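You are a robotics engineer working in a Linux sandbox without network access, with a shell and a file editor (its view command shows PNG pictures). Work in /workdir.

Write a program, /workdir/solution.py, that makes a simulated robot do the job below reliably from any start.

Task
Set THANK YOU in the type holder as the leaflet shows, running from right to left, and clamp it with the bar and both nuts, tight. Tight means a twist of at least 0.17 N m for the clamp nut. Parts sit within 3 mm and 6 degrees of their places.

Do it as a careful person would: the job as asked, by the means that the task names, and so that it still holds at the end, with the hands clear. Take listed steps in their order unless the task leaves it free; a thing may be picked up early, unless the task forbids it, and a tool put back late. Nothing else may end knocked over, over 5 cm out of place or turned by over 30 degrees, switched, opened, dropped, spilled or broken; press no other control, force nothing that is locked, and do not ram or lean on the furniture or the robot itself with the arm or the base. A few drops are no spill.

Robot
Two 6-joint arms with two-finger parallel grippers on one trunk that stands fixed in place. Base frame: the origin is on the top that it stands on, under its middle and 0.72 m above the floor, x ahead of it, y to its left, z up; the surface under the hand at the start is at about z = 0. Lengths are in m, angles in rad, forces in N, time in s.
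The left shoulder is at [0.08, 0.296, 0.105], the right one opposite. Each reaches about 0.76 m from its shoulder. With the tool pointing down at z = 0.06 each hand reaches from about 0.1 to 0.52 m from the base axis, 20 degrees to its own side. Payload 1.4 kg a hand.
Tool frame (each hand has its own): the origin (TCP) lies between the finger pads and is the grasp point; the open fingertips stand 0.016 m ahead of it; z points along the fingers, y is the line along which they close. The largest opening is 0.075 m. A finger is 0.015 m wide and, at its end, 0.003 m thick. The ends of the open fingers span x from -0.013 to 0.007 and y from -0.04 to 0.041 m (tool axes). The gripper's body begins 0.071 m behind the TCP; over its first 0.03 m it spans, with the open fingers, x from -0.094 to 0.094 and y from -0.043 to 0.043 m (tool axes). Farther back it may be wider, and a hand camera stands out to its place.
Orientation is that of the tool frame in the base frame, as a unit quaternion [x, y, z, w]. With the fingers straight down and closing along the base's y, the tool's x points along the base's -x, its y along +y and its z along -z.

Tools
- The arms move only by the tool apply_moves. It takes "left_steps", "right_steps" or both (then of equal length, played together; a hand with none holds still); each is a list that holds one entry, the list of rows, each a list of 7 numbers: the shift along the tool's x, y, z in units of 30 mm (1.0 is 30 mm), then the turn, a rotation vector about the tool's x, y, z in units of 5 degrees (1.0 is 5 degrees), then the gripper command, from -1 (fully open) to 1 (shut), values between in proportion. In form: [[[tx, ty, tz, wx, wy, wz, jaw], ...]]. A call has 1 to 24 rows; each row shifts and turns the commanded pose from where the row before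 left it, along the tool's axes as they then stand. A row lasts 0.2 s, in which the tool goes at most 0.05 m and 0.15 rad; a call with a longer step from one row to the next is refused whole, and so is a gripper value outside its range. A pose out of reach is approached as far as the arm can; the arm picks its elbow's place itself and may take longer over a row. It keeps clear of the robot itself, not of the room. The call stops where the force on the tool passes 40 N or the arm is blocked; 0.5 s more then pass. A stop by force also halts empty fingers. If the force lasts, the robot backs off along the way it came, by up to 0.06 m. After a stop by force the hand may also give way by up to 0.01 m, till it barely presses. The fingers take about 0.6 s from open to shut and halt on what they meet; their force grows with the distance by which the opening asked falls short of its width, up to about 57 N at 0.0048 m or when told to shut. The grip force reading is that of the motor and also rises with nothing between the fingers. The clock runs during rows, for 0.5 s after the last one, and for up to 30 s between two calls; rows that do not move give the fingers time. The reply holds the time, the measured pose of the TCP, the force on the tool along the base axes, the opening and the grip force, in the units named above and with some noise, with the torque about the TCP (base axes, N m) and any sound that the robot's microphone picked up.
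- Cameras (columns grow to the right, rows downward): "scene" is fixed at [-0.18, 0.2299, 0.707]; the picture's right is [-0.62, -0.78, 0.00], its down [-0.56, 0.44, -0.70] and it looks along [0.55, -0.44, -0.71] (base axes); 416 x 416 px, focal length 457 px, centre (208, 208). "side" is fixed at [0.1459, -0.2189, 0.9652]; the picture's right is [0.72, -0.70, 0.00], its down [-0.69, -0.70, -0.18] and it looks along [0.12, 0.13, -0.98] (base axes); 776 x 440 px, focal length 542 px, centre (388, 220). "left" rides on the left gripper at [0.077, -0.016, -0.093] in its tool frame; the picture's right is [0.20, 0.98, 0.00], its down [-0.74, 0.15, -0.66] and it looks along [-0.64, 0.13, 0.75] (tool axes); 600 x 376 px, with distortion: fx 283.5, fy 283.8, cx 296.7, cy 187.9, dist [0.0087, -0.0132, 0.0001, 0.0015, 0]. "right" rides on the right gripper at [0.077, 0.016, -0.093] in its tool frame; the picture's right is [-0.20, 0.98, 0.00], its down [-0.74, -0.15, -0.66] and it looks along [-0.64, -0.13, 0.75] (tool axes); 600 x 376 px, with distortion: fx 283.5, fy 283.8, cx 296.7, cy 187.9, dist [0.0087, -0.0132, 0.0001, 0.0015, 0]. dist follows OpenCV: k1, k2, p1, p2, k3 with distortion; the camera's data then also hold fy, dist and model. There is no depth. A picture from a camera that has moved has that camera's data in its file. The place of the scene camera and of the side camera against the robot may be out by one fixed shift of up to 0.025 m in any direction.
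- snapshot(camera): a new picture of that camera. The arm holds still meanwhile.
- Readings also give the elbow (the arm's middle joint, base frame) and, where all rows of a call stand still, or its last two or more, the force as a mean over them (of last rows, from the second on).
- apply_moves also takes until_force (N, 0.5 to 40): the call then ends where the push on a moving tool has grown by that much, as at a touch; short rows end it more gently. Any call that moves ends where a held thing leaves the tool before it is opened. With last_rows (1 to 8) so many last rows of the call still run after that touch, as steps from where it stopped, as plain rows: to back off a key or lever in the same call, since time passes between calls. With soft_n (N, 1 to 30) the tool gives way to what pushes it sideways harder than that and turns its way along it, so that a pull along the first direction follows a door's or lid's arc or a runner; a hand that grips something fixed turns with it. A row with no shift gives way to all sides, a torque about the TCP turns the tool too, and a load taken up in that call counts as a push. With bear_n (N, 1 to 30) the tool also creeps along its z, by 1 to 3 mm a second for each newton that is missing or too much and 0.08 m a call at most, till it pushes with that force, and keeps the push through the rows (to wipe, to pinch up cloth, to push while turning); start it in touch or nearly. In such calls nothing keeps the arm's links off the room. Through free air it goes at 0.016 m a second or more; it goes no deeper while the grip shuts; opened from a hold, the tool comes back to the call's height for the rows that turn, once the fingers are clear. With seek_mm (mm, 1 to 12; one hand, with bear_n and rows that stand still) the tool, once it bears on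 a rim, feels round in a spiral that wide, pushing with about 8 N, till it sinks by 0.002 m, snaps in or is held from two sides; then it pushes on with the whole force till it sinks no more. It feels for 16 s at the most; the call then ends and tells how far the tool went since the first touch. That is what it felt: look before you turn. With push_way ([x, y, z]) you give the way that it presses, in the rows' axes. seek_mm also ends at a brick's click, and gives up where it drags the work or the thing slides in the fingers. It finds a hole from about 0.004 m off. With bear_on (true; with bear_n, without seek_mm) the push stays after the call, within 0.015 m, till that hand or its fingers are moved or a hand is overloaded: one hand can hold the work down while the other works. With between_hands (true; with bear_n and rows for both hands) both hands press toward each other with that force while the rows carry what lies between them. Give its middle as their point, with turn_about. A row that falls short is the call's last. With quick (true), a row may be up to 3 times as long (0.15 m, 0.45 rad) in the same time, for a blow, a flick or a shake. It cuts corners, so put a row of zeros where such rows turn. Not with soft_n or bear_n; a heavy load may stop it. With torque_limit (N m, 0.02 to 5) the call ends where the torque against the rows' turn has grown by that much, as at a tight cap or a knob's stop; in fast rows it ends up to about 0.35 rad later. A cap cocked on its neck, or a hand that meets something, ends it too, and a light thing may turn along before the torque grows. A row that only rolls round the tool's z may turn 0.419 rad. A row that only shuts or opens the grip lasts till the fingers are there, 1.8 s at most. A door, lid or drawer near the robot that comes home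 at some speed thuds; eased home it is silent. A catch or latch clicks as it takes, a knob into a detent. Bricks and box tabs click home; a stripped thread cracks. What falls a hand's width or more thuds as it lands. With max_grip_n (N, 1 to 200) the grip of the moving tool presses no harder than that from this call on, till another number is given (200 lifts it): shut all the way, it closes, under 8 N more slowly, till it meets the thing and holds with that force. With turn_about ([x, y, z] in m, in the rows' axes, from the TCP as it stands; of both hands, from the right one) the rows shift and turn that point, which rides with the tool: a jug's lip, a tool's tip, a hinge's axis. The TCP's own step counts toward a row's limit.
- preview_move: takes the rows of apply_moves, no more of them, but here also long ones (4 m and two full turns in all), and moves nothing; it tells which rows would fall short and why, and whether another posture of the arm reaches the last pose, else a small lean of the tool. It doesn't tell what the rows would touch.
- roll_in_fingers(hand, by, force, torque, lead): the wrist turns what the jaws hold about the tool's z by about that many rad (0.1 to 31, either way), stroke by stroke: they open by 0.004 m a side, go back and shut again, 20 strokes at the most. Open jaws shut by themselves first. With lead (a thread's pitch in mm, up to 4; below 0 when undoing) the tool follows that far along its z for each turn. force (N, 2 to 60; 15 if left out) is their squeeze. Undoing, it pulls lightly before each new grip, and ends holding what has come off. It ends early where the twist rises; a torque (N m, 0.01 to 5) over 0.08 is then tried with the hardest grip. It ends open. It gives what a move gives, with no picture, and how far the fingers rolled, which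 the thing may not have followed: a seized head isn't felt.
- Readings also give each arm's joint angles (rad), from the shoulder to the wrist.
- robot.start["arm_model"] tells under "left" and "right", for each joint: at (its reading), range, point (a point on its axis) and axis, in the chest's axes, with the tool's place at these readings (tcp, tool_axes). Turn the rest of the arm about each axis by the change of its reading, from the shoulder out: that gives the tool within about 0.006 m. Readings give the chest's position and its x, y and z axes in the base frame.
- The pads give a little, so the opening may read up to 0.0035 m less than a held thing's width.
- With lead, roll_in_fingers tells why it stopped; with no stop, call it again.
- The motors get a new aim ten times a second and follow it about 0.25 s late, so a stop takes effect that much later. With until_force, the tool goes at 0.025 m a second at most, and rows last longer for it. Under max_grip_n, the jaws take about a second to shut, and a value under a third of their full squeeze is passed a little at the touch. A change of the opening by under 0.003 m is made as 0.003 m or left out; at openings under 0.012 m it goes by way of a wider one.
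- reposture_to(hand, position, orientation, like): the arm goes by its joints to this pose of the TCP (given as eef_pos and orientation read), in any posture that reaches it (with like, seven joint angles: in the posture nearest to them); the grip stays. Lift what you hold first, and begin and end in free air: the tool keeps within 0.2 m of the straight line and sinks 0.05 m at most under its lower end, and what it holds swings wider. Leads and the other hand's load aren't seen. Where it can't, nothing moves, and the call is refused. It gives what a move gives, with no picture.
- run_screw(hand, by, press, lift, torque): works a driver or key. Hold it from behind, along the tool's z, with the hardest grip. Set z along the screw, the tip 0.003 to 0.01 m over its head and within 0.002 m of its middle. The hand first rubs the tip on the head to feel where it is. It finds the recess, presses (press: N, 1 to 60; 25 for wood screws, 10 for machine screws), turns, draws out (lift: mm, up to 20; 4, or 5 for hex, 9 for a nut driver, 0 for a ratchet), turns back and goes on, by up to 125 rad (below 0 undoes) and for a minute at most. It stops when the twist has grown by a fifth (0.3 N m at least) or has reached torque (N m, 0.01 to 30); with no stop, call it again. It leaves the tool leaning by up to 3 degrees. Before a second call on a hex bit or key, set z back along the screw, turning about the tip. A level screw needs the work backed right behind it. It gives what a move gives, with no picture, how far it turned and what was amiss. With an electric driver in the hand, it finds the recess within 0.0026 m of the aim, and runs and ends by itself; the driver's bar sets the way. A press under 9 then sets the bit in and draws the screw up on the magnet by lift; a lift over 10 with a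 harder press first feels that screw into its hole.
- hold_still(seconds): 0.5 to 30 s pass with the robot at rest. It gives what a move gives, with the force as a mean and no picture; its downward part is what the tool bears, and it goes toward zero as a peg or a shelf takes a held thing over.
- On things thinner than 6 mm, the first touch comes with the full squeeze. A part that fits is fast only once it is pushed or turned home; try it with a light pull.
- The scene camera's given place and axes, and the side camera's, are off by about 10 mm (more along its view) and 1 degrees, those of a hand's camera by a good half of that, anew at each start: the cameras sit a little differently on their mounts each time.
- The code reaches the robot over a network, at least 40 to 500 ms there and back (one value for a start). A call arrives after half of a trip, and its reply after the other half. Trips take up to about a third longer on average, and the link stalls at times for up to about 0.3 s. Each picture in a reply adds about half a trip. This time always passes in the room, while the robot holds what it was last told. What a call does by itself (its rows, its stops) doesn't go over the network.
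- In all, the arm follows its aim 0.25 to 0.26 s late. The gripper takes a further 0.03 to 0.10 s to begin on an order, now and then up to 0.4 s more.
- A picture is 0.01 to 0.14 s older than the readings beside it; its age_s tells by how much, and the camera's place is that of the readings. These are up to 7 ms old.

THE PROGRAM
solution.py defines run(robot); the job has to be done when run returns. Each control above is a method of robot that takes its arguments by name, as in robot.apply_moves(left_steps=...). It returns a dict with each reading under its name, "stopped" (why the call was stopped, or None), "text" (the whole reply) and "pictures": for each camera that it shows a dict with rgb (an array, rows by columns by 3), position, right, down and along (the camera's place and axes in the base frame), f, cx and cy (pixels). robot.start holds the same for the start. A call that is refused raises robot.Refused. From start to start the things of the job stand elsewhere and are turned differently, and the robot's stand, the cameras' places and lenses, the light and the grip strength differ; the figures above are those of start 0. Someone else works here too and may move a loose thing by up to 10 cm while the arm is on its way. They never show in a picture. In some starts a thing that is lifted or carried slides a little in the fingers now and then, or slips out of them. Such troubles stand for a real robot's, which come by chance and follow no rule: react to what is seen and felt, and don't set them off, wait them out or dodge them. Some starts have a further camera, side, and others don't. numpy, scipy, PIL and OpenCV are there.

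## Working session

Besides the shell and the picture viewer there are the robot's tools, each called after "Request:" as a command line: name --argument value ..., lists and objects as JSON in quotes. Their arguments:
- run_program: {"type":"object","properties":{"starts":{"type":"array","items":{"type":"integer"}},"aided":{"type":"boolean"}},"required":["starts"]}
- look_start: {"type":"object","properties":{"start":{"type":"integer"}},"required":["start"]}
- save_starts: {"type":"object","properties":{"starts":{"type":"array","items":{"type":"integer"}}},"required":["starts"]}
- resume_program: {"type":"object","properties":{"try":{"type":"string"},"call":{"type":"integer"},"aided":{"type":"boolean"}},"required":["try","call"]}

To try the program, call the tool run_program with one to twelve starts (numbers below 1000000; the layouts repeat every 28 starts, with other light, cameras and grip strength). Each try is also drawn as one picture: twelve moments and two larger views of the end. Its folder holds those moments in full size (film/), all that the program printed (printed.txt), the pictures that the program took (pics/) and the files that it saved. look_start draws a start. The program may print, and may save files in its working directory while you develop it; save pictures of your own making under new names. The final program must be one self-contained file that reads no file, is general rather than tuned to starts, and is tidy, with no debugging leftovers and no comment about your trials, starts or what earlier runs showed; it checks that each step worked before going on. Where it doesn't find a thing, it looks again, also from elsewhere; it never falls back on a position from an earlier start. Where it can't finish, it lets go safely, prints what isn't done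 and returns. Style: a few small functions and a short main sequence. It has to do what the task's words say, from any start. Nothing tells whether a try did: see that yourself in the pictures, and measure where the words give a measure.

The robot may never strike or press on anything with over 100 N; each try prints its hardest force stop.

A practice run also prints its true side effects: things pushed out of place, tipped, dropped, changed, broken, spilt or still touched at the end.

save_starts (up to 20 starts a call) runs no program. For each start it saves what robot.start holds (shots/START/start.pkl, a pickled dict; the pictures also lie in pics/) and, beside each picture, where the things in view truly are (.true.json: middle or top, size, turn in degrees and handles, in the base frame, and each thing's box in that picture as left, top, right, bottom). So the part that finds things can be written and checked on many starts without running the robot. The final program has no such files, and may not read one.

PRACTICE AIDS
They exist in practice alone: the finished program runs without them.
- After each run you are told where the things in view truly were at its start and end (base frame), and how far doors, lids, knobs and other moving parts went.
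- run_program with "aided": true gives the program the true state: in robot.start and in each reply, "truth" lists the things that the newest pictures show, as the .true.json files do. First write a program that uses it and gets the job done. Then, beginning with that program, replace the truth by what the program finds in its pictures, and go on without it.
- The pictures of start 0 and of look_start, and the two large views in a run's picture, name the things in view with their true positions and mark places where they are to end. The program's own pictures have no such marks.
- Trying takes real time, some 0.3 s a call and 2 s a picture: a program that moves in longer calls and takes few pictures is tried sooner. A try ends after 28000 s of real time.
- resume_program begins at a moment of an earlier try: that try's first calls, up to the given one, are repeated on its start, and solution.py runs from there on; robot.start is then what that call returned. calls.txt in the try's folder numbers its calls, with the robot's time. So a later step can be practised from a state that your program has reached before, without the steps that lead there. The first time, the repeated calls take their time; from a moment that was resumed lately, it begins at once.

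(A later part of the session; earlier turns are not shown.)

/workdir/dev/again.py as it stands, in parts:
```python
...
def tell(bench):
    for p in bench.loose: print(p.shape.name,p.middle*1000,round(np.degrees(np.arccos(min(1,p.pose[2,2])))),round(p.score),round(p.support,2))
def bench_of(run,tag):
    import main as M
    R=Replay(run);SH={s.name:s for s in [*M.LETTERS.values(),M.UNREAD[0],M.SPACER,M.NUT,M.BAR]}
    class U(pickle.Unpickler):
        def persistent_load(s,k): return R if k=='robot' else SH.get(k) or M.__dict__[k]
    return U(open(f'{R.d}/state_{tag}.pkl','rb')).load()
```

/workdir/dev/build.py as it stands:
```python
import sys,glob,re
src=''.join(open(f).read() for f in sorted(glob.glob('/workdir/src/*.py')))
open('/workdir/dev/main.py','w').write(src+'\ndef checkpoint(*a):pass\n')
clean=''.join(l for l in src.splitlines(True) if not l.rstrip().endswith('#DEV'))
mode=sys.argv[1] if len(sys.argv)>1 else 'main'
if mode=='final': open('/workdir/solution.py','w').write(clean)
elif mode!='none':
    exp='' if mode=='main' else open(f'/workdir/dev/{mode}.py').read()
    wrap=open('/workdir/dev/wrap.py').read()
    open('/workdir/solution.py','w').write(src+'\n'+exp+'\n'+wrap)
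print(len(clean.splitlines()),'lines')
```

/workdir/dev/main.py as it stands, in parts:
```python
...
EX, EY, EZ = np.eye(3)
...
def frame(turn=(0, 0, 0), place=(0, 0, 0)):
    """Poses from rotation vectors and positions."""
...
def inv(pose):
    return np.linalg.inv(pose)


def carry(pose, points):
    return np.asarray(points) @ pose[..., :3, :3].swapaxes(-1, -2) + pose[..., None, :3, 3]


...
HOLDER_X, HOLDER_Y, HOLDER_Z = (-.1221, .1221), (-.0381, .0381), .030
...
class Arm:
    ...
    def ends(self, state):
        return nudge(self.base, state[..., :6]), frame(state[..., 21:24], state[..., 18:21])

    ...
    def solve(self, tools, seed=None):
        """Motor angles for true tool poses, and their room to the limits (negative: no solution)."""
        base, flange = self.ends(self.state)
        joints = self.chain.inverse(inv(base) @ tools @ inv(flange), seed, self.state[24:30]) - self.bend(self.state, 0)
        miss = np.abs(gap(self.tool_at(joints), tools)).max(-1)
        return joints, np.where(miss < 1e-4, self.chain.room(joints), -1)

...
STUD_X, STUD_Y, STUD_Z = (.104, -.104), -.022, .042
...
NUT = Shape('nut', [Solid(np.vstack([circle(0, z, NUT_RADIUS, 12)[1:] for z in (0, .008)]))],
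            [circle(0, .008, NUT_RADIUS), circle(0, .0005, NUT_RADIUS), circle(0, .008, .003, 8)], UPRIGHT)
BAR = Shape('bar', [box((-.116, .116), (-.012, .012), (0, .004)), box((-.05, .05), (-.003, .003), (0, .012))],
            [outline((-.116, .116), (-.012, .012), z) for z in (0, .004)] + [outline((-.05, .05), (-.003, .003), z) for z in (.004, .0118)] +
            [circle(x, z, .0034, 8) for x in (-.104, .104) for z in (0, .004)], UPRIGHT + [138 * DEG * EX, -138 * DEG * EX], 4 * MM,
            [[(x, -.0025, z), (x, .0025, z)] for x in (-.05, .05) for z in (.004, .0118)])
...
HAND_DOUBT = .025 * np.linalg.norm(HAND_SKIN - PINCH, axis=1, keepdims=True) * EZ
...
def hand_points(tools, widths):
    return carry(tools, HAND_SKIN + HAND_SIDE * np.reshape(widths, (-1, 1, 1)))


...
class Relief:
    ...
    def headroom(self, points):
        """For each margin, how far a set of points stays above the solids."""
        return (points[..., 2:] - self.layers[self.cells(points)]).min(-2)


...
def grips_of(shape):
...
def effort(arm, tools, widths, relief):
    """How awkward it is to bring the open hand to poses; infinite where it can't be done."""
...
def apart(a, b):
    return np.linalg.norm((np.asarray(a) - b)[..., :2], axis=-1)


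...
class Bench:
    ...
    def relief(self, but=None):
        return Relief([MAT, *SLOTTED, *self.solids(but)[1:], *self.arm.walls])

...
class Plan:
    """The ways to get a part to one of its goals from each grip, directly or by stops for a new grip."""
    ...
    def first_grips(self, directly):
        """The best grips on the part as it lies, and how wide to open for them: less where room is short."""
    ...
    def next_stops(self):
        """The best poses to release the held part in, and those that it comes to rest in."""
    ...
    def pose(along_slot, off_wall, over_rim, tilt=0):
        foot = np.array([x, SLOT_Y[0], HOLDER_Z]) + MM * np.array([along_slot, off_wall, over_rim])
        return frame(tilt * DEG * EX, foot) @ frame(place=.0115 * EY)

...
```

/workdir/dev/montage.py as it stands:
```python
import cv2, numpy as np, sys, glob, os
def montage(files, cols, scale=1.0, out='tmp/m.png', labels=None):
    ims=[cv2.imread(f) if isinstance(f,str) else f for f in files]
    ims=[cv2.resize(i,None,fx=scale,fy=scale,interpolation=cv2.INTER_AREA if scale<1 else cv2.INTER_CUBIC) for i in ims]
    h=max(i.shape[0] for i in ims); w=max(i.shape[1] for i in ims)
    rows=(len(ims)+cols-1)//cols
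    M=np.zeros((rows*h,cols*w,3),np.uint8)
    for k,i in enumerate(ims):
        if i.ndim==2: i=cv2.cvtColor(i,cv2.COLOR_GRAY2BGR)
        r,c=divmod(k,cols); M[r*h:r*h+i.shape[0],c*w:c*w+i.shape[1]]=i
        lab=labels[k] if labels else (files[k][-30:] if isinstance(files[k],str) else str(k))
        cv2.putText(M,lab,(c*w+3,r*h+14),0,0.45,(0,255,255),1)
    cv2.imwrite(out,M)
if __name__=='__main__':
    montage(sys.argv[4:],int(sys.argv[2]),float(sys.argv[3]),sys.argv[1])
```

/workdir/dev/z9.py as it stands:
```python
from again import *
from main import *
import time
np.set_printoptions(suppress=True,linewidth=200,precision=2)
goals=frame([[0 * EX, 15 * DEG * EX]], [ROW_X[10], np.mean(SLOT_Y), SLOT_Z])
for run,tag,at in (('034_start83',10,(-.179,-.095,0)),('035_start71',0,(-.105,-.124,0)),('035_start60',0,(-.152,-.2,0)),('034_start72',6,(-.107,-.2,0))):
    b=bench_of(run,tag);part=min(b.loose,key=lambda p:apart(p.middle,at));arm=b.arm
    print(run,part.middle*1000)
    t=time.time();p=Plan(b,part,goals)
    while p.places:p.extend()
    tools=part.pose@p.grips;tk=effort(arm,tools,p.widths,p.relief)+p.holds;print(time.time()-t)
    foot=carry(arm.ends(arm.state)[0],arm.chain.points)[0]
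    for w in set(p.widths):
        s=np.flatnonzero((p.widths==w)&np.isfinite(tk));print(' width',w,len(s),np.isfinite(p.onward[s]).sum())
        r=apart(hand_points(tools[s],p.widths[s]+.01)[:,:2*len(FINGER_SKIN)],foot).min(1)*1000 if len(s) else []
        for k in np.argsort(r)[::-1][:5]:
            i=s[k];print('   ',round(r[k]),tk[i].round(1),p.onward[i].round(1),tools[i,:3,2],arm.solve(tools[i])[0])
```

```bash
cd /workdir; cat src/e_parts.py
```

```text
# ---------------------------------------------------------------- the parts and their recognition

def arc(x, y, a, b, turn=(0, 360)):
    return (heading(np.linspace(*turn, 13) * DEG)[:, :2] * (a, b) + (x, y)).tolist()


WIDTHS = dict(T=13, H=14.7, A=15.6, N=14.8, K=13.8, Y=13.6, O=16, U=14.3)
STROKES = dict(T=[[(-1, 1), (1, 1)], [(0, 1), (0, -1)]], H=[[(-1, -1), (-1, 1)], [(1, -1), (1, 1)], [(-1, 0), (1, 0)]],
               A=[[(-1, -1), (0, 1), (1, -1)], [(-.6, -.35), (.6, -.35)]], N=[[(-1, 1), (-1, -1), (1, 1), (1, -1)]],
               K=[[(1, -1), (1, 1)], [(-1, 1), (1, -.2)], [(-1, -1), (.35, .15)]], O=[arc(0, 0, 1, 1)],
               Y=[[(-1, 1), (0, 0), (1, 1)], [(0, 0), (0, -1)]], U=[[(-1, 1), *arc(0, -.28, 1, .72, (180, 360)), (1, 1)]])
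FACE = grid(np.arange(-6, 6.1, .75), np.arange(-5.25, 10.6, .75), [22.3]) * MM
UPRIGHT, ON_SIDE, ON_END = [np.zeros(3)], [90 * DEG * EY, -90 * DEG * EY], [-90 * DEG * EX, 180 * DEG * EY, 114 * DEG * EX]


class Shape:
    """A part's solids, its edges and the turns in which it can rest. The origin is under its middle."""

    def __init__(self, name, solids, lines, rests, step=2 * MM, marks=()):
        self.name, self.solids, self.rests = name, solids, frame(rests)
        self.edges, self.step = np.vstack([along(lines, step), *[along([line], .6 * MM) for line in marks]]), step
        self.corners = np.vstack([solid.corners for solid in solids])
        self.middle = EZ * self.corners[:, 2].max() / 2

    def shown(self, poses, view):
        """Which edge points the part itself doesn't hide."""
        eye = carry(inv(poses), view.eye[None])[..., 0, :]
        return ~np.any([solid.hides(self.edges[:, 0], eye, -.2 * MM) for solid in self.solids], 0)


def circle(x, z, radius, corners=16):
    return heading(np.linspace(0, 2 * np.pi, corners + 1)) * radius + [x, 0, z]


def type_shape(name, width, height):
    half, foot = width / 2, 9.2
    profile = [(-11.5, 0), (11.5, 0), (11.5, height), (-6.5, height), (-6.5, foot), (-11.5, foot), (-11.5, 0)]
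    lines = [[(x, y, max(z, .6)) for y, z in profile] for x in (-half, half)]
    lines += list(np.swapaxes(lines, 0, 1)[:-1])
    solids = [Solid(MM * grid((-half, half), y, z)) for y, z in (((-6.5, 11.5), (0, height)), ((-11.5, 11.5), (0, foot)))]
    image = np.zeros((300, 300), np.uint8)
    for stroke in STROKES.get(name, ()):
        cv2.polylines(image, [((np.array(stroke) * (half - 2.4, 6.35) + (15, 17.6)) * 10).round().astype(np.int32)], False, 1, 29)
    for contour in cv2.findContours(image, cv2.RETR_LIST, cv2.CHAIN_APPROX_NONE)[0]:
        lines.append([(x / 10 - 15, y / 10 - 15, 22.3) for x, y in (*contour[::16, 0], contour[0, 0])])
    shape = Shape(name, solids, [np.array(line) * MM for line in lines], UPRIGHT + ON_SIDE + ON_END)
    shape.width, shape.height = width * MM, height * MM
    shape.glyph = blur(image.astype(np.float32), 5)[tuple((FACE[:, 1::-1] / MM * 10 + 150).round().astype(int).T)]
    return shape


LETTERS = {name: type_shape(name, width, 21.2) for name, width in WIDTHS.items()}
UNREAD = [type_shape('unread letter', width, 21.2) for width in (14.4, 13.2, 15.8)]
SPACER = type_shape('spacer', 10, 20)
NUT_RADIUS = .0122
NUT = Shape('nut', [Solid(np.vstack([circle(0, z, NUT_RADIUS, 12)[1:] for z in (0, .008)]))],
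            [circle(0, .008, NUT_RADIUS), circle(0, .0005, NUT_RADIUS), circle(0, .008, .003, 8)], UPRIGHT)
BAR = Shape('bar', [box((-.116, .116), (-.012, .012), (0, .004)), box((-.05, .05), (-.003, .003), (0, .012))],
            [outline((-.116, .116), (-.012, .012), z) for z in (0, .004)] + [outline((-.05, .05), (-.003, .003), z) for z in (.004, .0118)] +
            [circle(x, z, .0034, 8) for x in (-.104, .104) for z in (0, .004)], UPRIGHT + [138 * DEG * EX, -138 * DEG * EX], 4 * MM,
            [[(x, -.0025, z), (x, .0025, z)] for x in (-.05, .05) for z in (.004, .0118)])


class Part:
    """A shape at a pose, with the amount and the share of its edges that were seen there."""

    def __init__(self, shape, pose, score=0., support=0.):
        self.shape, self.pose, self.score, self.support = shape, pose, score, support

    @property
    def middle(self):
        return carry(self.pose, self.shape.middle[None])[0]

    @property
    def solids(self):
        return [solid.moved(self.pose) for solid in self.shape.solids]


def ground(points):
    """The height of the table, the mat or the holder under points."""
    def within(x, y):
        return (points[..., 0] > x[0]) & (points[..., 0] < x[1]) & (points[..., 1] > y[0]) & (points[..., 1] < y[1])
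    return np.select([within(SLOT_X, SLOT_Y), within(HOLDER_X, HOLDER_Y), within(MAT_X, MAT_Y)], [SLOT_Z, HOLDER_Z, MAT_Z])


def sight(shape, poses, view, solids):
    """A shape's edge points and directions for each pose, and how much each counts in a view. The slot's edges don't."""
    points, directions = carry(poses, shape.edges[:, 0]), shape.edges[:, 1] @ poses[..., :3, :3].swapaxes(-1, -2)
    own = (np.abs(SLOT.distance(points * (1 - EZ))) > 1.5 * MM) | (points[..., 2] > HOLDER_Z + 2.5 * MM) | (HOLDER not in solids)
    length = np.minimum(view.normals(points, directions)[2] * shape.step / 3, 1)
    return points, directions, length * own * shape.shown(poses, view) * view.sees(points, solids)


def refine(shape, poses, views, solids, spread, reaches=(4, 2.5, 2)):
    """Fit poses of a shape to the edges in some views; gives them as parts, the best first."""
    centring = frame(place=shape.middle)
    start = poses = poses @ centring
    stiffness = np.diag(np.asarray(spread, float) ** -2)
    for reach in reaches:
        found = []
        for view in views:
            points, directions, weights = sight(shape, poses @ inv(centring), view, solids)
            lever, places, strengths = view.hits('edges', points, directions, reach)
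            found.append((twist_rows(lever, points, poses[:, None, :3, 3]), places, strengths, weights))
        rows, places, strengths, weights = (np.concatenate(column, 1) for column in zip(*found))
        step, _, support = settle(rows, places, strengths, np.geomspace(reach / 2, .7, 4), stiffness, gap(start, poses) @ stiffness, .4 * weights)
        poses = nudge(poses, step)
    if shape is NUT:
        poses = from_axes(start[:, :3, 0], poses[:, :3, 2], poses[:, :3, 3])
    scores, shares = ((support - .35) * weights).sum(1), (support * weights).sum(1) / (weights.sum(1) + 1)
    return sorted(map(Part, [shape] * len(poses), poses @ inv(centring), scores, shares), key=lambda part: -part.score)


def grounded(shape, turns, place):
    """Turned poses of a shape, with their middle over a place and their lowest corner on it."""
    shift = place - carry(turns, shape.middle[None])[..., 0, :]
    shift[..., 2] = place[2] - carry(turns, shape.corners)[..., 2].min(-1)
    return shifted(turns, shift)


def resting_poses(shape, place):
    """The ways a shape can stand or lie about a place, or lean there on the mat's edge."""
    yaws = frame(np.arange(0, 360 if shape is not NUT else 1, 10)[:, None] * DEG * EZ)
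    turns = (yaws @ shape.rests[:, None]).reshape(-1, 4, 4)
    around = heading(np.arange(4) * np.pi / 2)
    options = [(turns, level) for level in set(ground(place + .014 * around))]
    for out in around:
        level = ground(place + np.outer([.004, .016], out)).min()
        if level < ground(place - np.outer([.013, .026], out)).max():
            options += [(frame(np.cross(EZ, out) * tilt * DEG) @ turns[:3 * len(yaws)], level) for tilt in (18, 29, 40)]
    return np.concatenate([grounded(shape, turns, np.r_[place[:2], level]) for turns, level in options])


def distinct(poses, costs, count):
    """The indices of the cheapest poses that differ clearly from one another."""
    best, order = [], np.argsort(costs)[:np.isfinite(costs).sum()]
    while len(best) < count and len(order):
        best.append(order[0])
        order = order[np.linalg.norm(gap(poses[order], poses[order[0]]) / np.repeat([.006, .2], 3), axis=1) > 1]
    return best


def agreement(shape, poses, shifts, view):
    """For each pose and shift, how well a shape's edges agree with a view."""
    points, directions = carry(poses, shape.edges[:, 0]), shape.edges[:, 1] @ poses[:, :3, :3].swapaxes(-1, -2)
    pixels, normal, scale = view.normals(points, directions)
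    weights = np.minimum(scale * shape.step / 3, 1) * shape.shown(poses, view)
    middle = points.mean((0, 1))
    moves = (view.project(middle + shifts) - view.project(middle)).astype(np.float32)
    values = view.sample(view.field('rough'), pixels.astype(np.float32)[:, None] + moves[:, None])
    wanted = (doubled(normal) * weights[..., None]).astype(np.float32).reshape(len(poses), -1, 1)
    return (values.reshape(len(poses), len(shifts), -1) @ wanted)[..., 0] - .15 * weights.sum(1, keepdims=True)


def search(shape, poses, shifts, views, count):
    """The poses, each at its best shift, that agree best with the views."""
    scores = np.vstack([sum(agreement(shape, batch, shifts, view) for view in views)
                        for batch in np.array_split(poses, len(poses) * len(shifts) // 4400 + 1)])
    best = distinct(poses, -scores.max(1), count)
    return shifted(poses[best], shifts[scores[best].argmax(1)])


def read(part, views, solids):
    """How well each glyph agrees with a letter's face."""
    points = carry(part.pose, FACE + grid([-.7, 0, .7], [-.7, 0, .7], [0])[:, None] * MM)
    glyphs = unit(np.array([shape.glyph - shape.glyph.mean() for shape in LETTERS.values()]))
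    total, weights = 0, .15
    for view in views:
        weight = max(0, unit(view.eye - points[4, 0]) @ part.pose[:3, 2] - .2) * view.sees(points[4], solids).mean() ** 4
        face = view.sample(view.rgb[..., 1], view.project(points)).astype(float)
        total = total + weight * (unit(face - face.mean(1, keepdims=True)) @ glyphs.T).max(0)
        weights += weight
    return total / weights


def nearest_views(views, place, solids, count=4):
    """The closest views that show the whole of a small part, from different sides."""
    probe = place + grid([-.01, .01], [-.01, .01], [0])
    views = [view for view in views if view.sees(probe).all() and view.sees(probe + .006 * EZ, solids).mean() > .4]
    chosen = []
    while views and len(chosen) < count:
        rays = np.array([view.eye - place for view in views])
        alike = sum(np.exp(-np.linalg.norm(unit(rays) - unit(view.eye - place), axis=1) / .4) for view in chosen)
        hidden = np.array([1 - view.sees(probe, solids).mean() for view in views])
        chosen.append(views.pop(np.argmin(np.linalg.norm(rays, axis=1) * (1 + .5 * alike + 2 * hidden))))
    return chosen


LEVEL = [.004, .004, .0004, .01, .01, .15]
LOOSE = [.004, .004, .002, .12, .12, .15]


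def bedded(part, views, solids):
    """A part set exactly on level ground if it nearly is; one that is sunk into the ground or floats counts for less."""
    shape, place = part.shape, part.middle
    ups = shape.rests[:, 2, :3]
    up = part.pose[:3, :3] @ ups[np.argmax(ups @ part.pose[2, :3])]
    corners = carry(part.pose, shape.corners)
    level = ground(place)
    if up[2] > np.cos(11 * DEG) and abs(corners[:, 2].min() - level) < 4.5 * MM:
        pose = grounded(shape, frame(np.cross(up, EZ)) @ part.pose, np.r_[place[:2], level])
        flat = refine(shape, pose[None], views, solids, LEVEL, (2.5, 2))[0]
        if flat.score > .72 * part.score:
            flat.score = max(flat.score, part.score)
            return flat
    core = place + .8 * (corners - place)
    sunk, afloat = (ground(core) - core[:, 2]).max(), (corners[:, 2] - ground(corners)).min()
    part.score *= np.clip(1 - sunk / .004, .3, 1) * np.clip(1.25 - afloat / .006, .6, 1)
    return part


def colour_fits(part, views):
    """Letters are of brass; the other parts are grey."""
    points = part.middle + grid(*[[-.003, 0, .003]] * 3)
    _, green, blue = np.log(np.vstack([view.sample(view.rgb, view.project(points)) for view in views]) + 8.).T
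    return (np.median(green - blue) > .22) != (part.shape in (NUT, SPACER))


def recognise(place, shifts, views, solids):
    """The small part that best explains the views at some shifts from a place."""
    parts = []
    for shape in (NUT, SPACER, UNREAD[0]):
        poses = search(shape, resting_poses(shape, place), shifts, views[:3], 4 if shape is NUT else 12)
        parts += [part for part in refine(shape, poses, views, solids, LOOSE, (3, 2)) if colour_fits(part, views)]
    for rank, part in enumerate([part for part in parts if part.shape in UNREAD]):
        match = read(part, views, solids)
        for shape in [list(LETTERS.values())[match.argmax()]] if match.max() > .4 else UNREAD[1:] * (rank < 3):
            parts += refine(shape, part.pose[None], views, solids, LOOSE, (2.5, 2))
    parts = [bedded(part, views, solids) for part in sorted(parts, key=lambda part: -part.score)[:6]]
    return max(parts, key=lambda part: part.score, default=Part(SPACER, frame(place=place)))


CELLS = grid(np.arange(-.42, .42, .002), np.arange(-.3, .25, .002), [0]).reshape(420, -1, 3)
CELLS[..., 2] = blur(np.where(ground(CELLS) > 0, .018, .008), 2)


def mosaic(views):
    """The mean logarithmic colour of the table's cells, and how well they are seen."""
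    total, counts = 0, 0
    for view in views:
        pixels = view.project(CELLS)
        good = view.sample(view.field('free'), pixels) * (np.linalg.norm(CELLS - view.eye, axis=2) < .36)
        total, counts = total + good[..., None] * np.log(view.sample(view.rgb, pixels) + 5.), counts + good
    return total / (counts[..., None] + 1e-9), counts


def strangeness(colours, seen):
    """How far each cell's hue is from any blend of the mat's and the table's."""
    hues = colours[..., [0, 2]] - colours[..., 1:2]
    mat, table = (hues[seen & (ground(CELLS) == level)] for level in (MAT_Z, 0))
    if min(len(mat), len(table)) < 100:
        return np.zeros(seen.shape)
    mat, table = np.median(mat, 0), np.median(table, 0)
    blend = np.clip((hues - mat) @ (table - mat) / np.sum((table - mat) ** 2), -.3, 1.3)
    return np.linalg.norm(hues - mat - blend[..., None] * (table - mat), axis=2) * seen


def clutter(views, solids):
    """A map of the table that is high where the views show edges that the solids don't explain."""
    total, counts = 0, 0
    for view in views:
        known = view.field('free').copy()
        for solid in solids:
            cv2.fillConvexPoly(known, cv2.convexHull(view.project(solid.corners).round().astype(np.int32)), 0)
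        for line in (outline(MAT_X, MAT_Y, z) for z in (0, MAT_Z)):
            cv2.polylines(known, [view.project(along([line], .01)[:, 0]).round().astype(np.int32)], True, 0, 3)
        pixels = view.project(CELLS)
        valid = view.sample(cv2.erode(known, np.ones((5, 5))), pixels)
        edges = view.sample(np.clip(np.linalg.norm(view.field('edges'), axis=2) - .8, 0, 1), pixels)
        cover = blur(valid, 3)
        good = (cover > .4) & (np.linalg.norm(CELLS - view.eye, axis=2) < .36)
        total, counts = total + good * np.log(blur(edges * valid, 3) / (cover + .05) + .02), counts + good
    return blur(np.exp((total + .5 * np.log(.02)) / (counts + .5)), 1)


def suspects(views, solids, walls):
    """Places where something unknown seems to lie, the most striking first."""
    colours, counts = mosaic(views)
    bare = np.all([solid.distance(CELLS * (1 - EZ) + solid.corners[:, 2].mean() * EZ) > .002 for solid in solids], 0)
    bare &= np.all([solid.distance(CELLS) > .006 for solid in walls], 0)
    strange = np.minimum(strangeness(colours, counts > .9), .35) * bare
    values = (clutter(views, solids) + 1.2 * np.maximum(0, blur(strange, 2.5) - blur(strange, 9))) * bare
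    found = (values == cv2.dilate(values, np.ones((9, 9)))) & (values > .07)
    suspects.values = values  #DEV
    return CELLS[found][np.argsort(-values[found])]


def find_leaflet(views):
    """The leaflet is the stretch behind the mat that doesn't look like the table."""
    colours, counts = mosaic(views)
    band = CELLS[0, :, 1] > .225
    strange = ((np.minimum(strangeness(colours, counts > .9), .2) - .1) * (counts > .9))[:, band].mean(1)
    middle = CELLS[np.convolve(strange, np.ones(210), 'same').argmax(), 0, 0]
    return leaflet(middle - .215, middle + .215)


def fit_bar(middle, views, solids):
    """The best fit of the bar about a guess of its middle's pose: first its roll and height, then its lengthwise place."""
    cover = [view.sees(carry(middle, BAR.edges[:, 0])).sum() / np.linalg.norm(view.eye - middle[:3, 3]) for view in views]
    views = [views[i] for i in np.argsort(cover)[-6:]]
    rolls = grid([0], [0], [-.005, .001, .007], DEG * np.array([0, 15, -15, 30, -30, 138, -138]), [0], [0])
    near = grid([0], [-.003, 0, .003], [-.004, 0, .004], [-.17, 0, .17], [0], [0])
    lengthwise = np.outer(np.arange(-3, 4) * .004, np.eye(6)[0])
    for steps, reaches in ((rolls, (9, 6, 4, 2.5)), (near, (4, 2.5, 2)), (lengthwise, (4, 2.5, 2))):
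        poses = middle @ frame(steps[:, 3:], steps[:, :3]) @ frame(place=-BAR.middle)
        bar = refine(BAR, poses, views, solids, [.02, .02, .008, .1, .1, .1], reaches)[0]
        middle = bar.pose @ frame(place=BAR.middle)
    return bar


def find_bar(views, solids, walls):
    """The bar is a long dark strip with brighter ground on both sides."""
    colours, counts = mosaic(views)
    seen = (counts > .9) & (ground(CELLS) != SLOT_Z) & np.all([solid.distance(CELLS) > 0 for solid in walls], 0)
    dark = np.clip(np.median(colours[seen & (ground(CELLS) == MAT_Z), 1]) - colours[..., 1], 0, .6) * seen
    best, yaws = np.zeros((2,) + dark.shape)
    for yaw in np.arange(0, 180, 2) * DEG:
        x, y, _ = np.abs(grid(np.arange(-66, 67), np.arange(-66, 67), [0]) * .002 @ frame(yaw * EZ)[:3, :3]).T
        strip = np.select([(x < .116) & (y < .011), (x < .13) & (y < .024)], [1., -.6])
        match = cv2.filter2D(dark, -1, strip.reshape(133, 133), borderType=cv2.BORDER_CONSTANT)
        yaws, best = np.where(match > best, yaw, yaws), np.maximum(match, best)
    bars = []
    for _ in range(3):
        guess = frame(yaws.flat[best.argmax()] * EZ, CELLS.reshape(-1, 3)[best.argmax()])
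        best[box((-.13, .13), (-.025, .025), (-1, 1)).moved(guess).distance(CELLS) < 0] = 0
        bars.append(fit_bar(guess, views, solids))
    print('bars', [(bar.middle * 1000, round(bar.score)) for bar in bars])  #DEV
    return max(bars, key=lambda bar: bar.score)
```

```bash
cd /workdir/dev; python3 build.py none; cat again.py; OMP_NUM_THREADS=1 timeout 550 python3 z9.py
```

```text
1835 lines
"""upto(run,n): replay a run's own program from the checkpoint before call n; gives module, bench, {call: view}"""
import re,types,contextlib,io
from replay import *
from montage import montage
def upto(run,n,first=None,quiet=True):
    R=Replay(run);M=types.ModuleType('sol');sys.modules['sol']=M
    exec(compile(open(R.d+'/solution.py').read(),'solution.py','exec'),M.__dict__);cv2.setNumThreads(1)
    cps=[(int(t),int(c)) for t,c in re.findall(r'CHECKPOINT (\d+) call (\d+)',open(R.d+'/out.txt').read()) if int(c)<=(first or n)]
    R.L=R.L[:n+1] if R.number(0) is not None else 0
    V={};M.notes=[];loc=M.Arm.locate
    def locate(s,v):
        v.call=R.n;V[R.n]=v;return loc(s,v)
    M.Arm.locate=locate;M.checkpoint=lambda *a:None
    class U(pickle.Unpickler):
        def persistent_load(s,k): return R if k=='robot' else M._SH.get(k) or M.__dict__[k]
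    box=[];B=M.Bench.__init__
    M.Bench.__init__=lambda s,a:(B(s,a),box.append(s))[0]
    with contextlib.suppress(End),contextlib.redirect_stdout(io.StringIO() if quiet else sys.stdout):
        if not cps: M._run(R)
        else:
            t,R.n=cps[-1];box.append(U(open(f'{R.d}/state_{t}.pkl','rb')).load())
            steps=[(M.seat_type,i) for i in range(11)]+[(M.lay_bar,),(M.clamp,M.STUD_X[0]),(M.clamp,M.STUD_X[1])]
            with contextlib.suppress(M.Trouble):
                for s in steps[t:]: M.attempt(s[0],box[0],*s[1:])
    return M,box[0] if box else None,V
def crop(M,v,p,r=.03,models=(),size=380):
    u=v.project(p);k=r*v.focal[0]/np.linalg.norm(v.eye-p);sc=size/2/k
    A=np.array([[sc,0,size/2-u[0]*sc],[0,sc,size/2-u[1]*sc]]);im=cv2.warpAffine(v.rgb[...,::-1].copy(),A,(size,size),flags=cv2.INTER_CUBIC)
    im=(255*(im/255)**.7).astype(np.uint8)
    for P in models:
        if hasattr(P,'shape') and hasattr(P,'pose'):P=M.carry(P.pose,P.shape.edges[P.shape.shown(P.pose,v),0])
        for w in (v.project(P)-u)*sc+size/2:
            if abs(w).max()<2000:cv2.circle(im,tuple((w*16).astype(int)),14,(0,0,255),-1,cv2.LINE_AA,4)
    cv2.putText(im,str(getattr(v,'call','')),(5,20),0,.6,(0,255,255),2)
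    return im
def show(ims,c=4):
    ims=list(ims)
    while len(ims)%c and len(ims)>c:ims.append(0*ims[0])
    cv2.imwrite('/workdir/tmp/a.png',np.vstack([np.hstack(ims[i:i+c]) for i in range(0,len(ims),c)]))
def tell(bench):
    for p in bench.loose: print(p.shape.name,p.middle*1000,round(np.degrees(np.arccos(min(1,p.pose[2,2])))),round(p.score),round(p.support,2))
def bench_of(run,tag):
    import main as M
    R=Replay(run);SH={s.name:s for s in [*M.LETTERS.values(),M.UNREAD[0],M.SPACER,M.NUT,M.BAR]}
    class U(pickle.Unpickler):
        def persistent_load(s,k): return R if k=='robot' else SH.get(k) or M.__dict__[k]
    return U(open(f'{R.d}/state_{tag}.pkl','rb')).load()
034_start83 [-179.38  -94.91    5.15]
38.42407178878784
 width 0.018 16 16
    115 1.6 16.5 [-0.01 -0.01 -1.  ] [ 1.23 -0.31  2.51  0.99  1.55  0.32]
    115 3.1 16.5 [-0.01 -0.01 -1.  ] [ 1.23 -0.31  2.52  0.98  1.55  0.32]
    108 3.8 16.7 [-0.02  0.1  -1.  ] [ 1.27 -0.42  2.57  0.95  1.58  0.36]
    108 3.8 16.7 [-0.02  0.1  -1.  ] [ 1.27 -0.42  2.57  0.94  1.58  0.36]
    108 4.3 17.6 [-0.02  0.1  -1.  ] [ 1.27 -0.42  2.57  0.94  1.58  0.36]
 width 0.01 0 0
 width 0.02 0 0
035_start71 [-104.37 -124.09   10.11]
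13.962045907974243
 width 0.018 0 0
 width 0.01 0 0
 width 0.02 0 0
035_start60 [-151.44 -200.42    9.97]
18.5871262550354
 width 0.018 20 20
    145 1.9 0.6 [ 0.11 -0.05 -0.99] [ 1.74 -0.1   2.32  0.96  1.56 -0.19]
    145 3.4 4.6 [ 0.11 -0.05 -0.99] [ 1.74 -0.1   2.33  0.96  1.56 -0.19]
    144 4.7 0.5 [ 0.01 -0.   -1.  ] [ 1.72 -0.22  2.39  0.91  1.54 -0.21]
    144 6.3 4.5 [ 0.01 -0.   -1.  ] [ 1.72 -0.21  2.4   0.9   1.54 -0.21]
    144 1.2 0.6 [ 0.11 -0.05 -0.99] [ 1.74 -0.11  2.33  0.96  1.56 -0.19]
 width 0.01 138 138
    127 1.0 5.4 [-0.15 -0.38 -0.91] [1.12 0.02 2.36 1.03 1.26 0.71]
    127 0.9 5.4 [-0.15 -0.38 -0.91] [1.12 0.03 2.37 1.01 1.26 0.71]
    127 4.2 6.5 [-0.15 -0.38 -0.91] [1.12 0.04 2.38 0.98 1.26 0.71]
    126 1.0 5.4 [-0.15 -0.38 -0.91] [1.13 0.01 2.36 1.03 1.26 0.72]
    126 0.9 5.4 [-0.15 -0.38 -0.91] [1.13 0.02 2.37 1.   1.26 0.72]
 width 0.02 0 0
034_start72 [-106.82 -200.42   10.22]
19.052962064743042
 width 0.018 80 80
    127 4.4 5.0 [ 0.08 -0.19 -0.98] [ 1.2  -0.06  2.35  1.1   1.56 -0.01]
    127 3.1 5.0 [ 0.08 -0.19 -0.98] [ 1.2  -0.07  2.35  1.1   1.56 -0.01]
    127 3.4 5.3 [ 0.12 -0.28 -0.95] [ 1.2   0.05  2.29  1.15  1.56 -0.01]
    127 2.1 5.3 [ 0.12 -0.28 -0.95] [ 1.2   0.05  2.28  1.16  1.56 -0.01]
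    127 2.8 5.6 [ 0.16 -0.37 -0.92] [ 1.2   0.16  2.22  1.21  1.56 -0.02]
 width 0.01 152 152
    102 3.7 6.6 [ 0.59  0.26 -0.77] [ 2.05  0.13  2.45  1.14  2.   -0.6 ]
    101 3.7 6.6 [ 0.59  0.26 -0.77] [ 2.05  0.12  2.46  1.13  2.   -0.61]
    100 4.2 6.6 [-0.59 -0.25 -0.77] [0.34 0.16 2.45 1.14 1.13 0.57]
    100 3.7 6.6 [ 0.59  0.26 -0.77] [ 2.04  0.11  2.47  1.13  2.01 -0.62]
    99 4.7 6.4 [ 0.48  0.21 -0.85] [ 2.    0.    2.51  1.06  1.94 -0.7 ]
 width 0.02 0 0
```

```bash
cd /workdir/dev; cat > z13.py <<'E'
from again import *
from main import *
import time
np.set_printoptions(suppress=True,linewidth=200,precision=2)
b=bench_of('035_start71',0);tell(b)
part=min(b.loose,key=lambda p:apart(p.middle,(-.105,-.124,0)));arm=b.arm
base=arm.ends(arm.state)[0]
foot=carry(base,arm.chain.points)[0];print('foot',foot*1000,'base',base, 'part',part.pose, 'in robot', inv(base)@part.pose)
print(arm.chain.limits, arm.chain.points)
G,W,H=grips_of(part.shape);tools=part.pose@G
rel=b.relief(part)
ok=tools[:,2,2]<-.5;print(ok.sum())
hr=rel.headroom(hand_points(tools[ok],W[ok]+.01)-HAND_DOUBT)[:,0];print((hr>0).sum())
J,room=arm.solve(tools[ok]);print((room>.04).sum())
for i in np.argsort(-room)[:15]:print(W[ok][i],tools[ok][i,:3,2],tools[ok][i,:3,0],J[i],room[i].round(2),(hr[i]*1000).round(1))
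print()
for i in np.argsort(-room-10*(hr>0))[:15]:print(W[ok][i],tools[ok][i,:3,2],tools[ok][i,:3,0],J[i],room[i].round(2),(hr[i]*1000).round(1))
E
OMP_NUM_THREADS=1 timeout 550 python3 z13.py; python3 truth.py | head -5; cat truth.py
```

```text
bar [ -6.94 109.87  24.19] 0 653 0.83
A [164.8  -66.6   19.01] 0 174 0.76
U [-154.07   90.15   19.  ] 0 160 0.76
O [-170.11  -42.67   19.01] 0 159 0.74
H [-170.08   17.42   19.38] 0 153 0.77
Y [235.49 -56.38  18.94] 1 150 0.76
K [-219.94   17.45   19.21] 1 142 0.73
spacer [247.43 157.23  18.2 ] 0 115 0.82
nut [167.08 125.87  12.01] 0 93 0.83
nut [-181.89  136.85   12.19] 0 83 0.89
N [196.24  59.31  19.07] 0 75 0.54
unread letter [284.06  31.27   6.44] 90 73 0.74
spacer [-271.39  201.08   10.05] 0 72 0.68
spacer [-104.37 -124.09   10.11] 1 58 0.54
foot [ -95.   -207.91   60.05] base [[ 0.71 -0.71 -0.01 -0.35]
 [ 0.71  0.71 -0.01 -0.04]
 [ 0.01  0.    1.   -0.  ]
 [ 0.    0.    0.    1.  ]] part [[-0.38 -0.93  0.01 -0.1 ]
 [ 0.92 -0.38 -0.02 -0.12]
 [ 0.02 -0.    1.    0.  ]
 [ 0.    0.    0.    1.  ]] in robot [[ 0.38 -0.92  0.01  0.11]
 [ 0.92  0.38 -0.01 -0.23]
 [ 0.01  0.01  1.    0.  ]
 [ 0.    0.    0.    1.  ]]
[[-2.58  3.02]
 [-1.54  2.06]
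 [ 0.03  3.05]
 [-1.54  1.54]
 [ 0.03  3.11]
 [-2.06  2.06]] [[ 0.06 -0.3   0.06]
 [ 0.08 -0.3   0.11]
 [ 0.19 -0.3   0.34]
 [ 0.45 -0.3   0.36]
 [ 0.48 -0.29  0.29]
 [ 0.44 -0.29  0.25]]
985
12
91
0.01 [-0.77 -0.31 -0.56] [-0.51 -0.23  0.83] [-0.01  0.51  2.37  1.2   1.21  0.21] 0.31 -61.3
0.01 [-0.77 -0.31 -0.56] [-0.51 -0.23  0.83] [-0.    0.5   2.38  1.2   1.21  0.21] 0.31 -61.3
0.01 [-0.77 -0.31 -0.56] [-0.51 -0.23  0.83] [-0.01  0.49  2.37  1.22  1.21  0.21] 0.31 -56.3
0.01 [-0.77 -0.31 -0.56] [-0.51 -0.23  0.83] [0.   0.5  2.39 1.19 1.21 0.21] 0.3 -61.3
0.01 [-0.77 -0.31 -0.56] [-0.51 -0.23  0.83] [-0.    0.48  2.38  1.22  1.21  0.21] 0.3 -56.3
0.01 [-0.77 -0.31 -0.56] [-0.51 -0.23  0.83] [0.   0.48 2.39 1.21 1.21 0.21] 0.3 -56.3
0.01 [-0.77 -0.31 -0.56] [-0.51 -0.23  0.83] [-0.01  0.47  2.37  1.24  1.21  0.21] 0.29 -51.8
0.01 [-0.77 -0.31 -0.56] [-0.51 -0.23  0.83] [-0.    0.47  2.38  1.24  1.21  0.21] 0.29 -51.8
0.01 [-0.69 -0.27 -0.67] [-0.61 -0.27  0.74] [0.01 0.35 2.43 1.16 1.23 0.26] 0.29 -44.9
0.01 [-0.77 -0.31 -0.56] [-0.51 -0.23  0.83] [0.   0.46 2.39 1.23 1.21 0.21] 0.28 -51.8
0.01 [-0.69 -0.27 -0.67] [-0.61 -0.27  0.74] [0.02 0.34 2.44 1.16 1.23 0.27] 0.27 -44.9
0.01 [-0.69 -0.27 -0.67] [-0.61 -0.27  0.74] [0.01 0.33 2.42 1.18 1.23 0.26] 0.26 -39.9
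0.01 [-0.69 -0.27 -0.67] [-0.61 -0.27  0.74] [0.02 0.33 2.45 1.15 1.23 0.27] 0.26 -44.9
0.01 [-0.69 -0.27 -0.67] [-0.61 -0.27  0.74] [0.02 0.32 2.43 1.18 1.23 0.27] 0.24 -39.9
0.01 [-0.69 -0.27 -0.67] [-0.61 -0.27  0.74] [0.01 0.31 2.42 1.2  1.23 0.26] 0.23 -35.4

0.018 [ 0.22 -0.53 -0.82] [-0.31  0.76 -0.57] [ 1.02 -0.2   2.47  1.47  1.62  3.01] -0.95 6.3
0.018 [ 0.22 -0.53 -0.82] [-0.31  0.76 -0.57] [ 1.02 -0.19  2.47  1.46  1.62  3.01] -0.95 4.6
0.018 [ 0.25 -0.61 -0.75] [-0.29  0.7  -0.66] [ 1.03 -0.1   2.44  1.5   1.63  3.02] -0.96 4.6
0.018 [ 0.25 -0.61 -0.75] [-0.29  0.7  -0.66] [ 1.03 -0.1   2.45  1.5   1.63  3.02] -0.96 2.9
0.018 [ 0.25 -0.61 -0.75] [-0.29  0.7  -0.66] [ 1.04 -0.1   2.44  1.5   1.63  3.02] -0.96 4.6
0.018 [ 0.25 -0.61 -0.75] [-0.29  0.7  -0.66] [ 1.04 -0.09  2.44  1.5   1.63  3.02] -0.96 2.9
0.018 [ 0.25 -0.61 -0.75] [-0.29  0.7  -0.66] [ 1.04 -0.09  2.43  1.5   1.63  3.02] -0.96 4.6
0.018 [ 0.25 -0.61 -0.75] [-0.29  0.7  -0.66] [ 1.04 -0.09  2.44  1.49  1.63  3.02] -0.96 2.9
0.018 [ 0.25 -0.61 -0.75] [-0.29  0.7  -0.66] [ 1.04 -0.09  2.43  1.5   1.63  3.02] -0.97 4.6
0.018 [ 0.25 -0.61 -0.75] [-0.29  0.7  -0.66] [ 1.04 -0.09  2.43  1.49  1.63  3.02] -0.97 2.9
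0.018 [ 0.25 -0.61 -0.75] [-0.29  0.7  -0.66] [ 1.04 -0.09  2.43  1.5   1.63  3.03] -0.97 4.6
0.018 [ 0.25 -0.61 -0.75] [-0.29  0.7  -0.66] [ 1.04 -0.08  2.43  1.49  1.63  3.03] -0.97 2.9
0.01 [-0.77 -0.31 -0.56] [-0.51 -0.23  0.83] [-0.01  0.51  2.37  1.2   1.21  0.21] 0.31 -61.3
0.01 [-0.77 -0.31 -0.56] [-0.51 -0.23  0.83] [-0.    0.5   2.38  1.2   1.21  0.21] 0.31 -61.3
0.01 [-0.77 -0.31 -0.56] [-0.51 -0.23  0.83] [-0.01  0.49  2.37  1.22  1.21  0.21] 0.31 -56.3
0 [0.311, -0.113] -45.0 B [ 0. 45.] -45.0 16 _(-162,-95,174,off) _(-239,181,14,T29,off) _(221,45,-146) bar(60,135,-172,T5) nut(-182,136,0) nut(138,132,93) a(170,-42,0) h(-170,17,0) k(-220,18,0) n(129,65,170) o(-170,-42,0) t(265,22,-143) u(-131,76,157) y(265,-59,129)
1 [0.311, -0.113] -45.0 B [ 0. 45.] -45.0 16 _(-190,-141,-86,off) _(-244,183,29,T21,off) _(268,86,3) bar(0,120,0) nut(-182,136,0) nut(138,107,44) a(153,-42,163) h(-170,17,0) k(-220,18,0) n(182,79,45) o(-170,-42,0) t(246,27,-66) u(-136,62,98) y(221,-42,0)
2 [0.29, -0.25] -90.0 B [ 0. 45.] -90.0 16 _(-155,-175,122,off) _(-220,78,0) _(282,99,-12,T90,off) bar(0,120,0) nut(-150,137,-153) nut(204,144,88) a(155,-61,9) h(-160,14,86) k(-220,18,0) n(170,78,0) o(-155,-39,93) t(279,62,-3,off) u(-109,82,54) y(295,-36,82,T90,off)
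3 [0.311, -0.113] -45.0 B [ 0. 45.] -45.0 16 _(-144,-99,74,T90,off) _(-220,77,0) _(227,129,121) bar(0,120,0) nut(-153,183,91,off) nut(110,156,-156) a(153,-27,43) h(-163,-1,152) k(-220,18,0) n(144,81,109) o(-170,-42,0) t(284,78,101,T25,off) u(-120,79,-5) y(294,-76,-103,T90,off)
4 [0.311, -0.113] -45.0 B [ 0. 45.] -45.0 16 _(-152,-200,157,off) _(-220,77,0) _(289,108,135,T90,off) bar(12,199,178,T138,off) nut(-182,136,0) nut(213,98,16) a(170,-42,0) h(-170,17,0) k(-220,18,0) n(136,82,-87) o(-168,-66,-2) t(250,22,8) u(-170,78,0) y(221,-42,0)
import json,glob,numpy as np,pickle,os
def things(s):
    d={}
    best=[]
    for f in glob.glob(f'/workdir/shots/{s}/pics/*.true.json'):
        for t in json.load(open(f))['things']:
            k=(t['name'],tuple(t['centre']))
            d.setdefault(k,t)
    return list(d.values())
STARTS=sorted(int(os.path.basename(p)) for p in glob.glob('/workdir/shots/*'))
if __name__=='__main__':
    for s in STARTS:
        T=things(s)
        H=[t for t in T if t['name']=='type holder'][0]
        B=[t for t in T if 'board' in t['name']][0]
        a=np.radians(H['yaw']); R=np.array([[np.cos(a),np.sin(a)],[-np.sin(a),np.cos(a)]])
        o=[]
        for t in sorted(T,key=lambda t:t['name']):
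            if t is H or t is B: continue
            p=R@(np.array(t['centre'][:2])-H['centre'][:2])*1000
            n=t['name'].replace('letter ','').replace(' type','').replace('blank spacer','_').replace('clamp ','')
            o.append(f"{n}({p[0]:.0f},{p[1]:.0f},{(t['yaw']-H['yaw']+180)%360-180:.0f}"+(f",T{t['tilt']}" if t['tilt'] else '')+(",off" if t['foot_top_z'][0]<0.004 else '')+")")
        pb=R@(np.array(B['centre'][:2])-H['centre'][:2])*1000
        print(s,H['centre'][:2],H['yaw'],'B',pb.round(),B['yaw'],len(T),' '.join(o))
```

```bash
cd /workdir/dev; cat ed.py; cat > z14.py <<'E'
from again import *
from main import *
import time
np.set_printoptions(suppress=True,linewidth=200,precision=2)
b=bench_of('035_start60',0)
part=[p for p in b.loose if p.shape is BAR][0];arm=b.arm
b.loose=[p for p in b.loose if p.shape in (BAR,NUT)]
print(part.pose, arm.walls[0].corners)
goals=frame(np.outer([0, np.pi], EZ), [0, STUD_Y, HOLDER_Z])[:, None]
t=time.time();p=Plan(b,part,goals)
try:
    g,o=p.first_grips(True)[-2:]
except Trouble as e: print(e);g=o=[]
print(time.time()-t)
for gi,oi in zip(g,o):
    T=part.pose@gi;print(round(oi*1000),T[:3,3]*1000,T[:3,2],T[:3,1],arm.solve(T)[0])
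    b.held,b.grip=part,gi;arm.reply=dict(arm.reply,right_gripper_width=oi-.01)
    rel,rest=p.next_stops()
    if len(rel):print('     release bar z',rel[0][:3,2],'tool z',(rel[0]@gi)[:3,2])
tk=effort(arm,part.pose@p.grips,p.widths,p.relief)
for w in sorted(set(p.widths)):
    s=(p.widths==w);print(w,s.sum(),((part.pose@p.grips[s])[:,2,2]<-.5).sum(),np.isfinite(tk[s]).sum(),np.isfinite(p.onward[s]).sum(),(tk+p.onward)[s].min())
E
OMP_NUM_THREADS=1 timeout 550 python3 z14.py
```

```text
def sub(p,*pairs):
    p='/workdir/src/'+p;s=open(p).read()
    for a,b in zip(pairs[::2],pairs[1::2]):
        assert a in s,(p,a[:60]);s=s.replace(a,b)
    open(p,'w').write(s)
def cut(p,a,b,new=''):
    p='/workdir/src/'+p;s=open(p).read();i=s.index(a);j=s.index(b,i) if b else len(s)
    open(p,'w').write(s[:i]+new+s[j:])
[[-1.    0.03 -0.03  0.01]
 [ 0.04  0.73 -0.68  0.2 ]
 [-0.   -0.68 -0.73  0.01]
 [ 0.    0.    0.    1.  ]] [[-0.21  0.21  0.  ]
 [-0.21  0.4   0.27]
 [-0.21  0.42  0.  ]
 [ 0.22  0.21  0.  ]
 [ 0.22  0.4   0.27]
 [ 0.22  0.42  0.  ]]
plan bar 2 11.8 [3.26 6.59] tool z [-0.14  0.73 -0.67] [ -2.08 -21.32   2.  ]
2.116333484649658
14 [ -6.32 186.81  24.08] [-0.14  0.73 -0.67] [-0.03 -0.68 -0.73] [ 0.75  0.36  2.13 -0.24  1.38 -1.54]
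     release bar z [0.   0.81 0.59] tool z [ 0.17  0.58 -0.8 ]
14 [-26.3  187.67  24.08] [-0.14  0.73 -0.67] [-0.03 -0.68 -0.73] [ 0.8   0.36  2.13 -0.24  1.42 -1.51]
     release bar z [0.   0.81 0.59] tool z [ 0.17  0.58 -0.8 ]
14 [ 33.64 185.09  24.1 ] [-0.14  0.73 -0.67] [-0.03 -0.68 -0.73] [ 0.64  0.36  2.12 -0.22  1.3  -1.62]
     release bar z [0.   0.81 0.59] tool z [ 0.17  0.58 -0.8 ]
14 [ 13.66 185.95  24.09] [-0.14  0.73 -0.67] [-0.03 -0.68 -0.73] [ 0.69  0.36  2.13 -0.23  1.34 -1.58]
     release bar z [0.   0.81 0.59] tool z [ 0.17  0.58 -0.8 ]
14 [-10.49 186.99  24.08] [ 0.2   0.72 -0.67] [0.03 0.68 0.73] [ 0.68  0.36  2.13 -0.24  1.67  1.55]
     release bar z [0.   0.81 0.59] tool z [-0.17  0.58 -0.8 ]
14 [ 29.48 185.27  24.1 ] [ 0.2   0.72 -0.67] [0.03 0.68 0.73] [ 0.57  0.37  2.12 -0.25  1.59  1.47]
     release bar z [0.   0.81 0.59] tool z [-0.17  0.58 -0.8 ]
14 [  9.5  186.13  24.09] [ 0.2   0.72 -0.67] [0.03 0.68 0.73] [ 0.62  0.36  2.13 -0.25  1.63  1.51]
     release bar z [0.   0.81 0.59] tool z [-0.17  0.58 -0.8 ]
14 [ 49.46 184.4   24.11] [ 0.2   0.72 -0.67] [0.03 0.68 0.73] [ 0.51  0.38  2.1  -0.24  1.55  1.44]
     release bar z [0.   0.81 0.59] tool z [-0.17  0.58 -0.8 ]
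14 [-28.37 188.    23.86] [ 0.03  0.73 -0.68] [0.03 0.68 0.73] [ 0.65  0.38  2.11 -0.24  1.47  1.53]
     release bar z [0.   0.81 0.59] tool z [-0.    0.59 -0.81]
14 [ 51.55 184.55  23.89] [ 0.03  0.73 -0.68] [-0.03 -0.68 -0.73] [ 0.67  0.38  2.12 -0.24  1.5  -1.6 ]
     release bar z [0.   0.81 0.59] tool z [-0.    0.59 -0.81]
14 [ 55.58 182.77  25.37] [-0.31  0.7  -0.64] [-0.03 -0.68 -0.73] [ 0.5   0.38  2.07 -0.12  1.03 -1.74]
     release bar z [0.   0.81 0.59] tool z [ 0.34  0.55 -0.76]
0.004 360 180 50 252 11.75404160261861
0.006 170 0 0 168 inf
0.018403036939492756 60 0 0 60 inf
0.018990381056766578 140 0 0 140 inf
0.01905195316094877 100 0 0 100 inf
0.01920809900800873 120 0 0 120 inf
```

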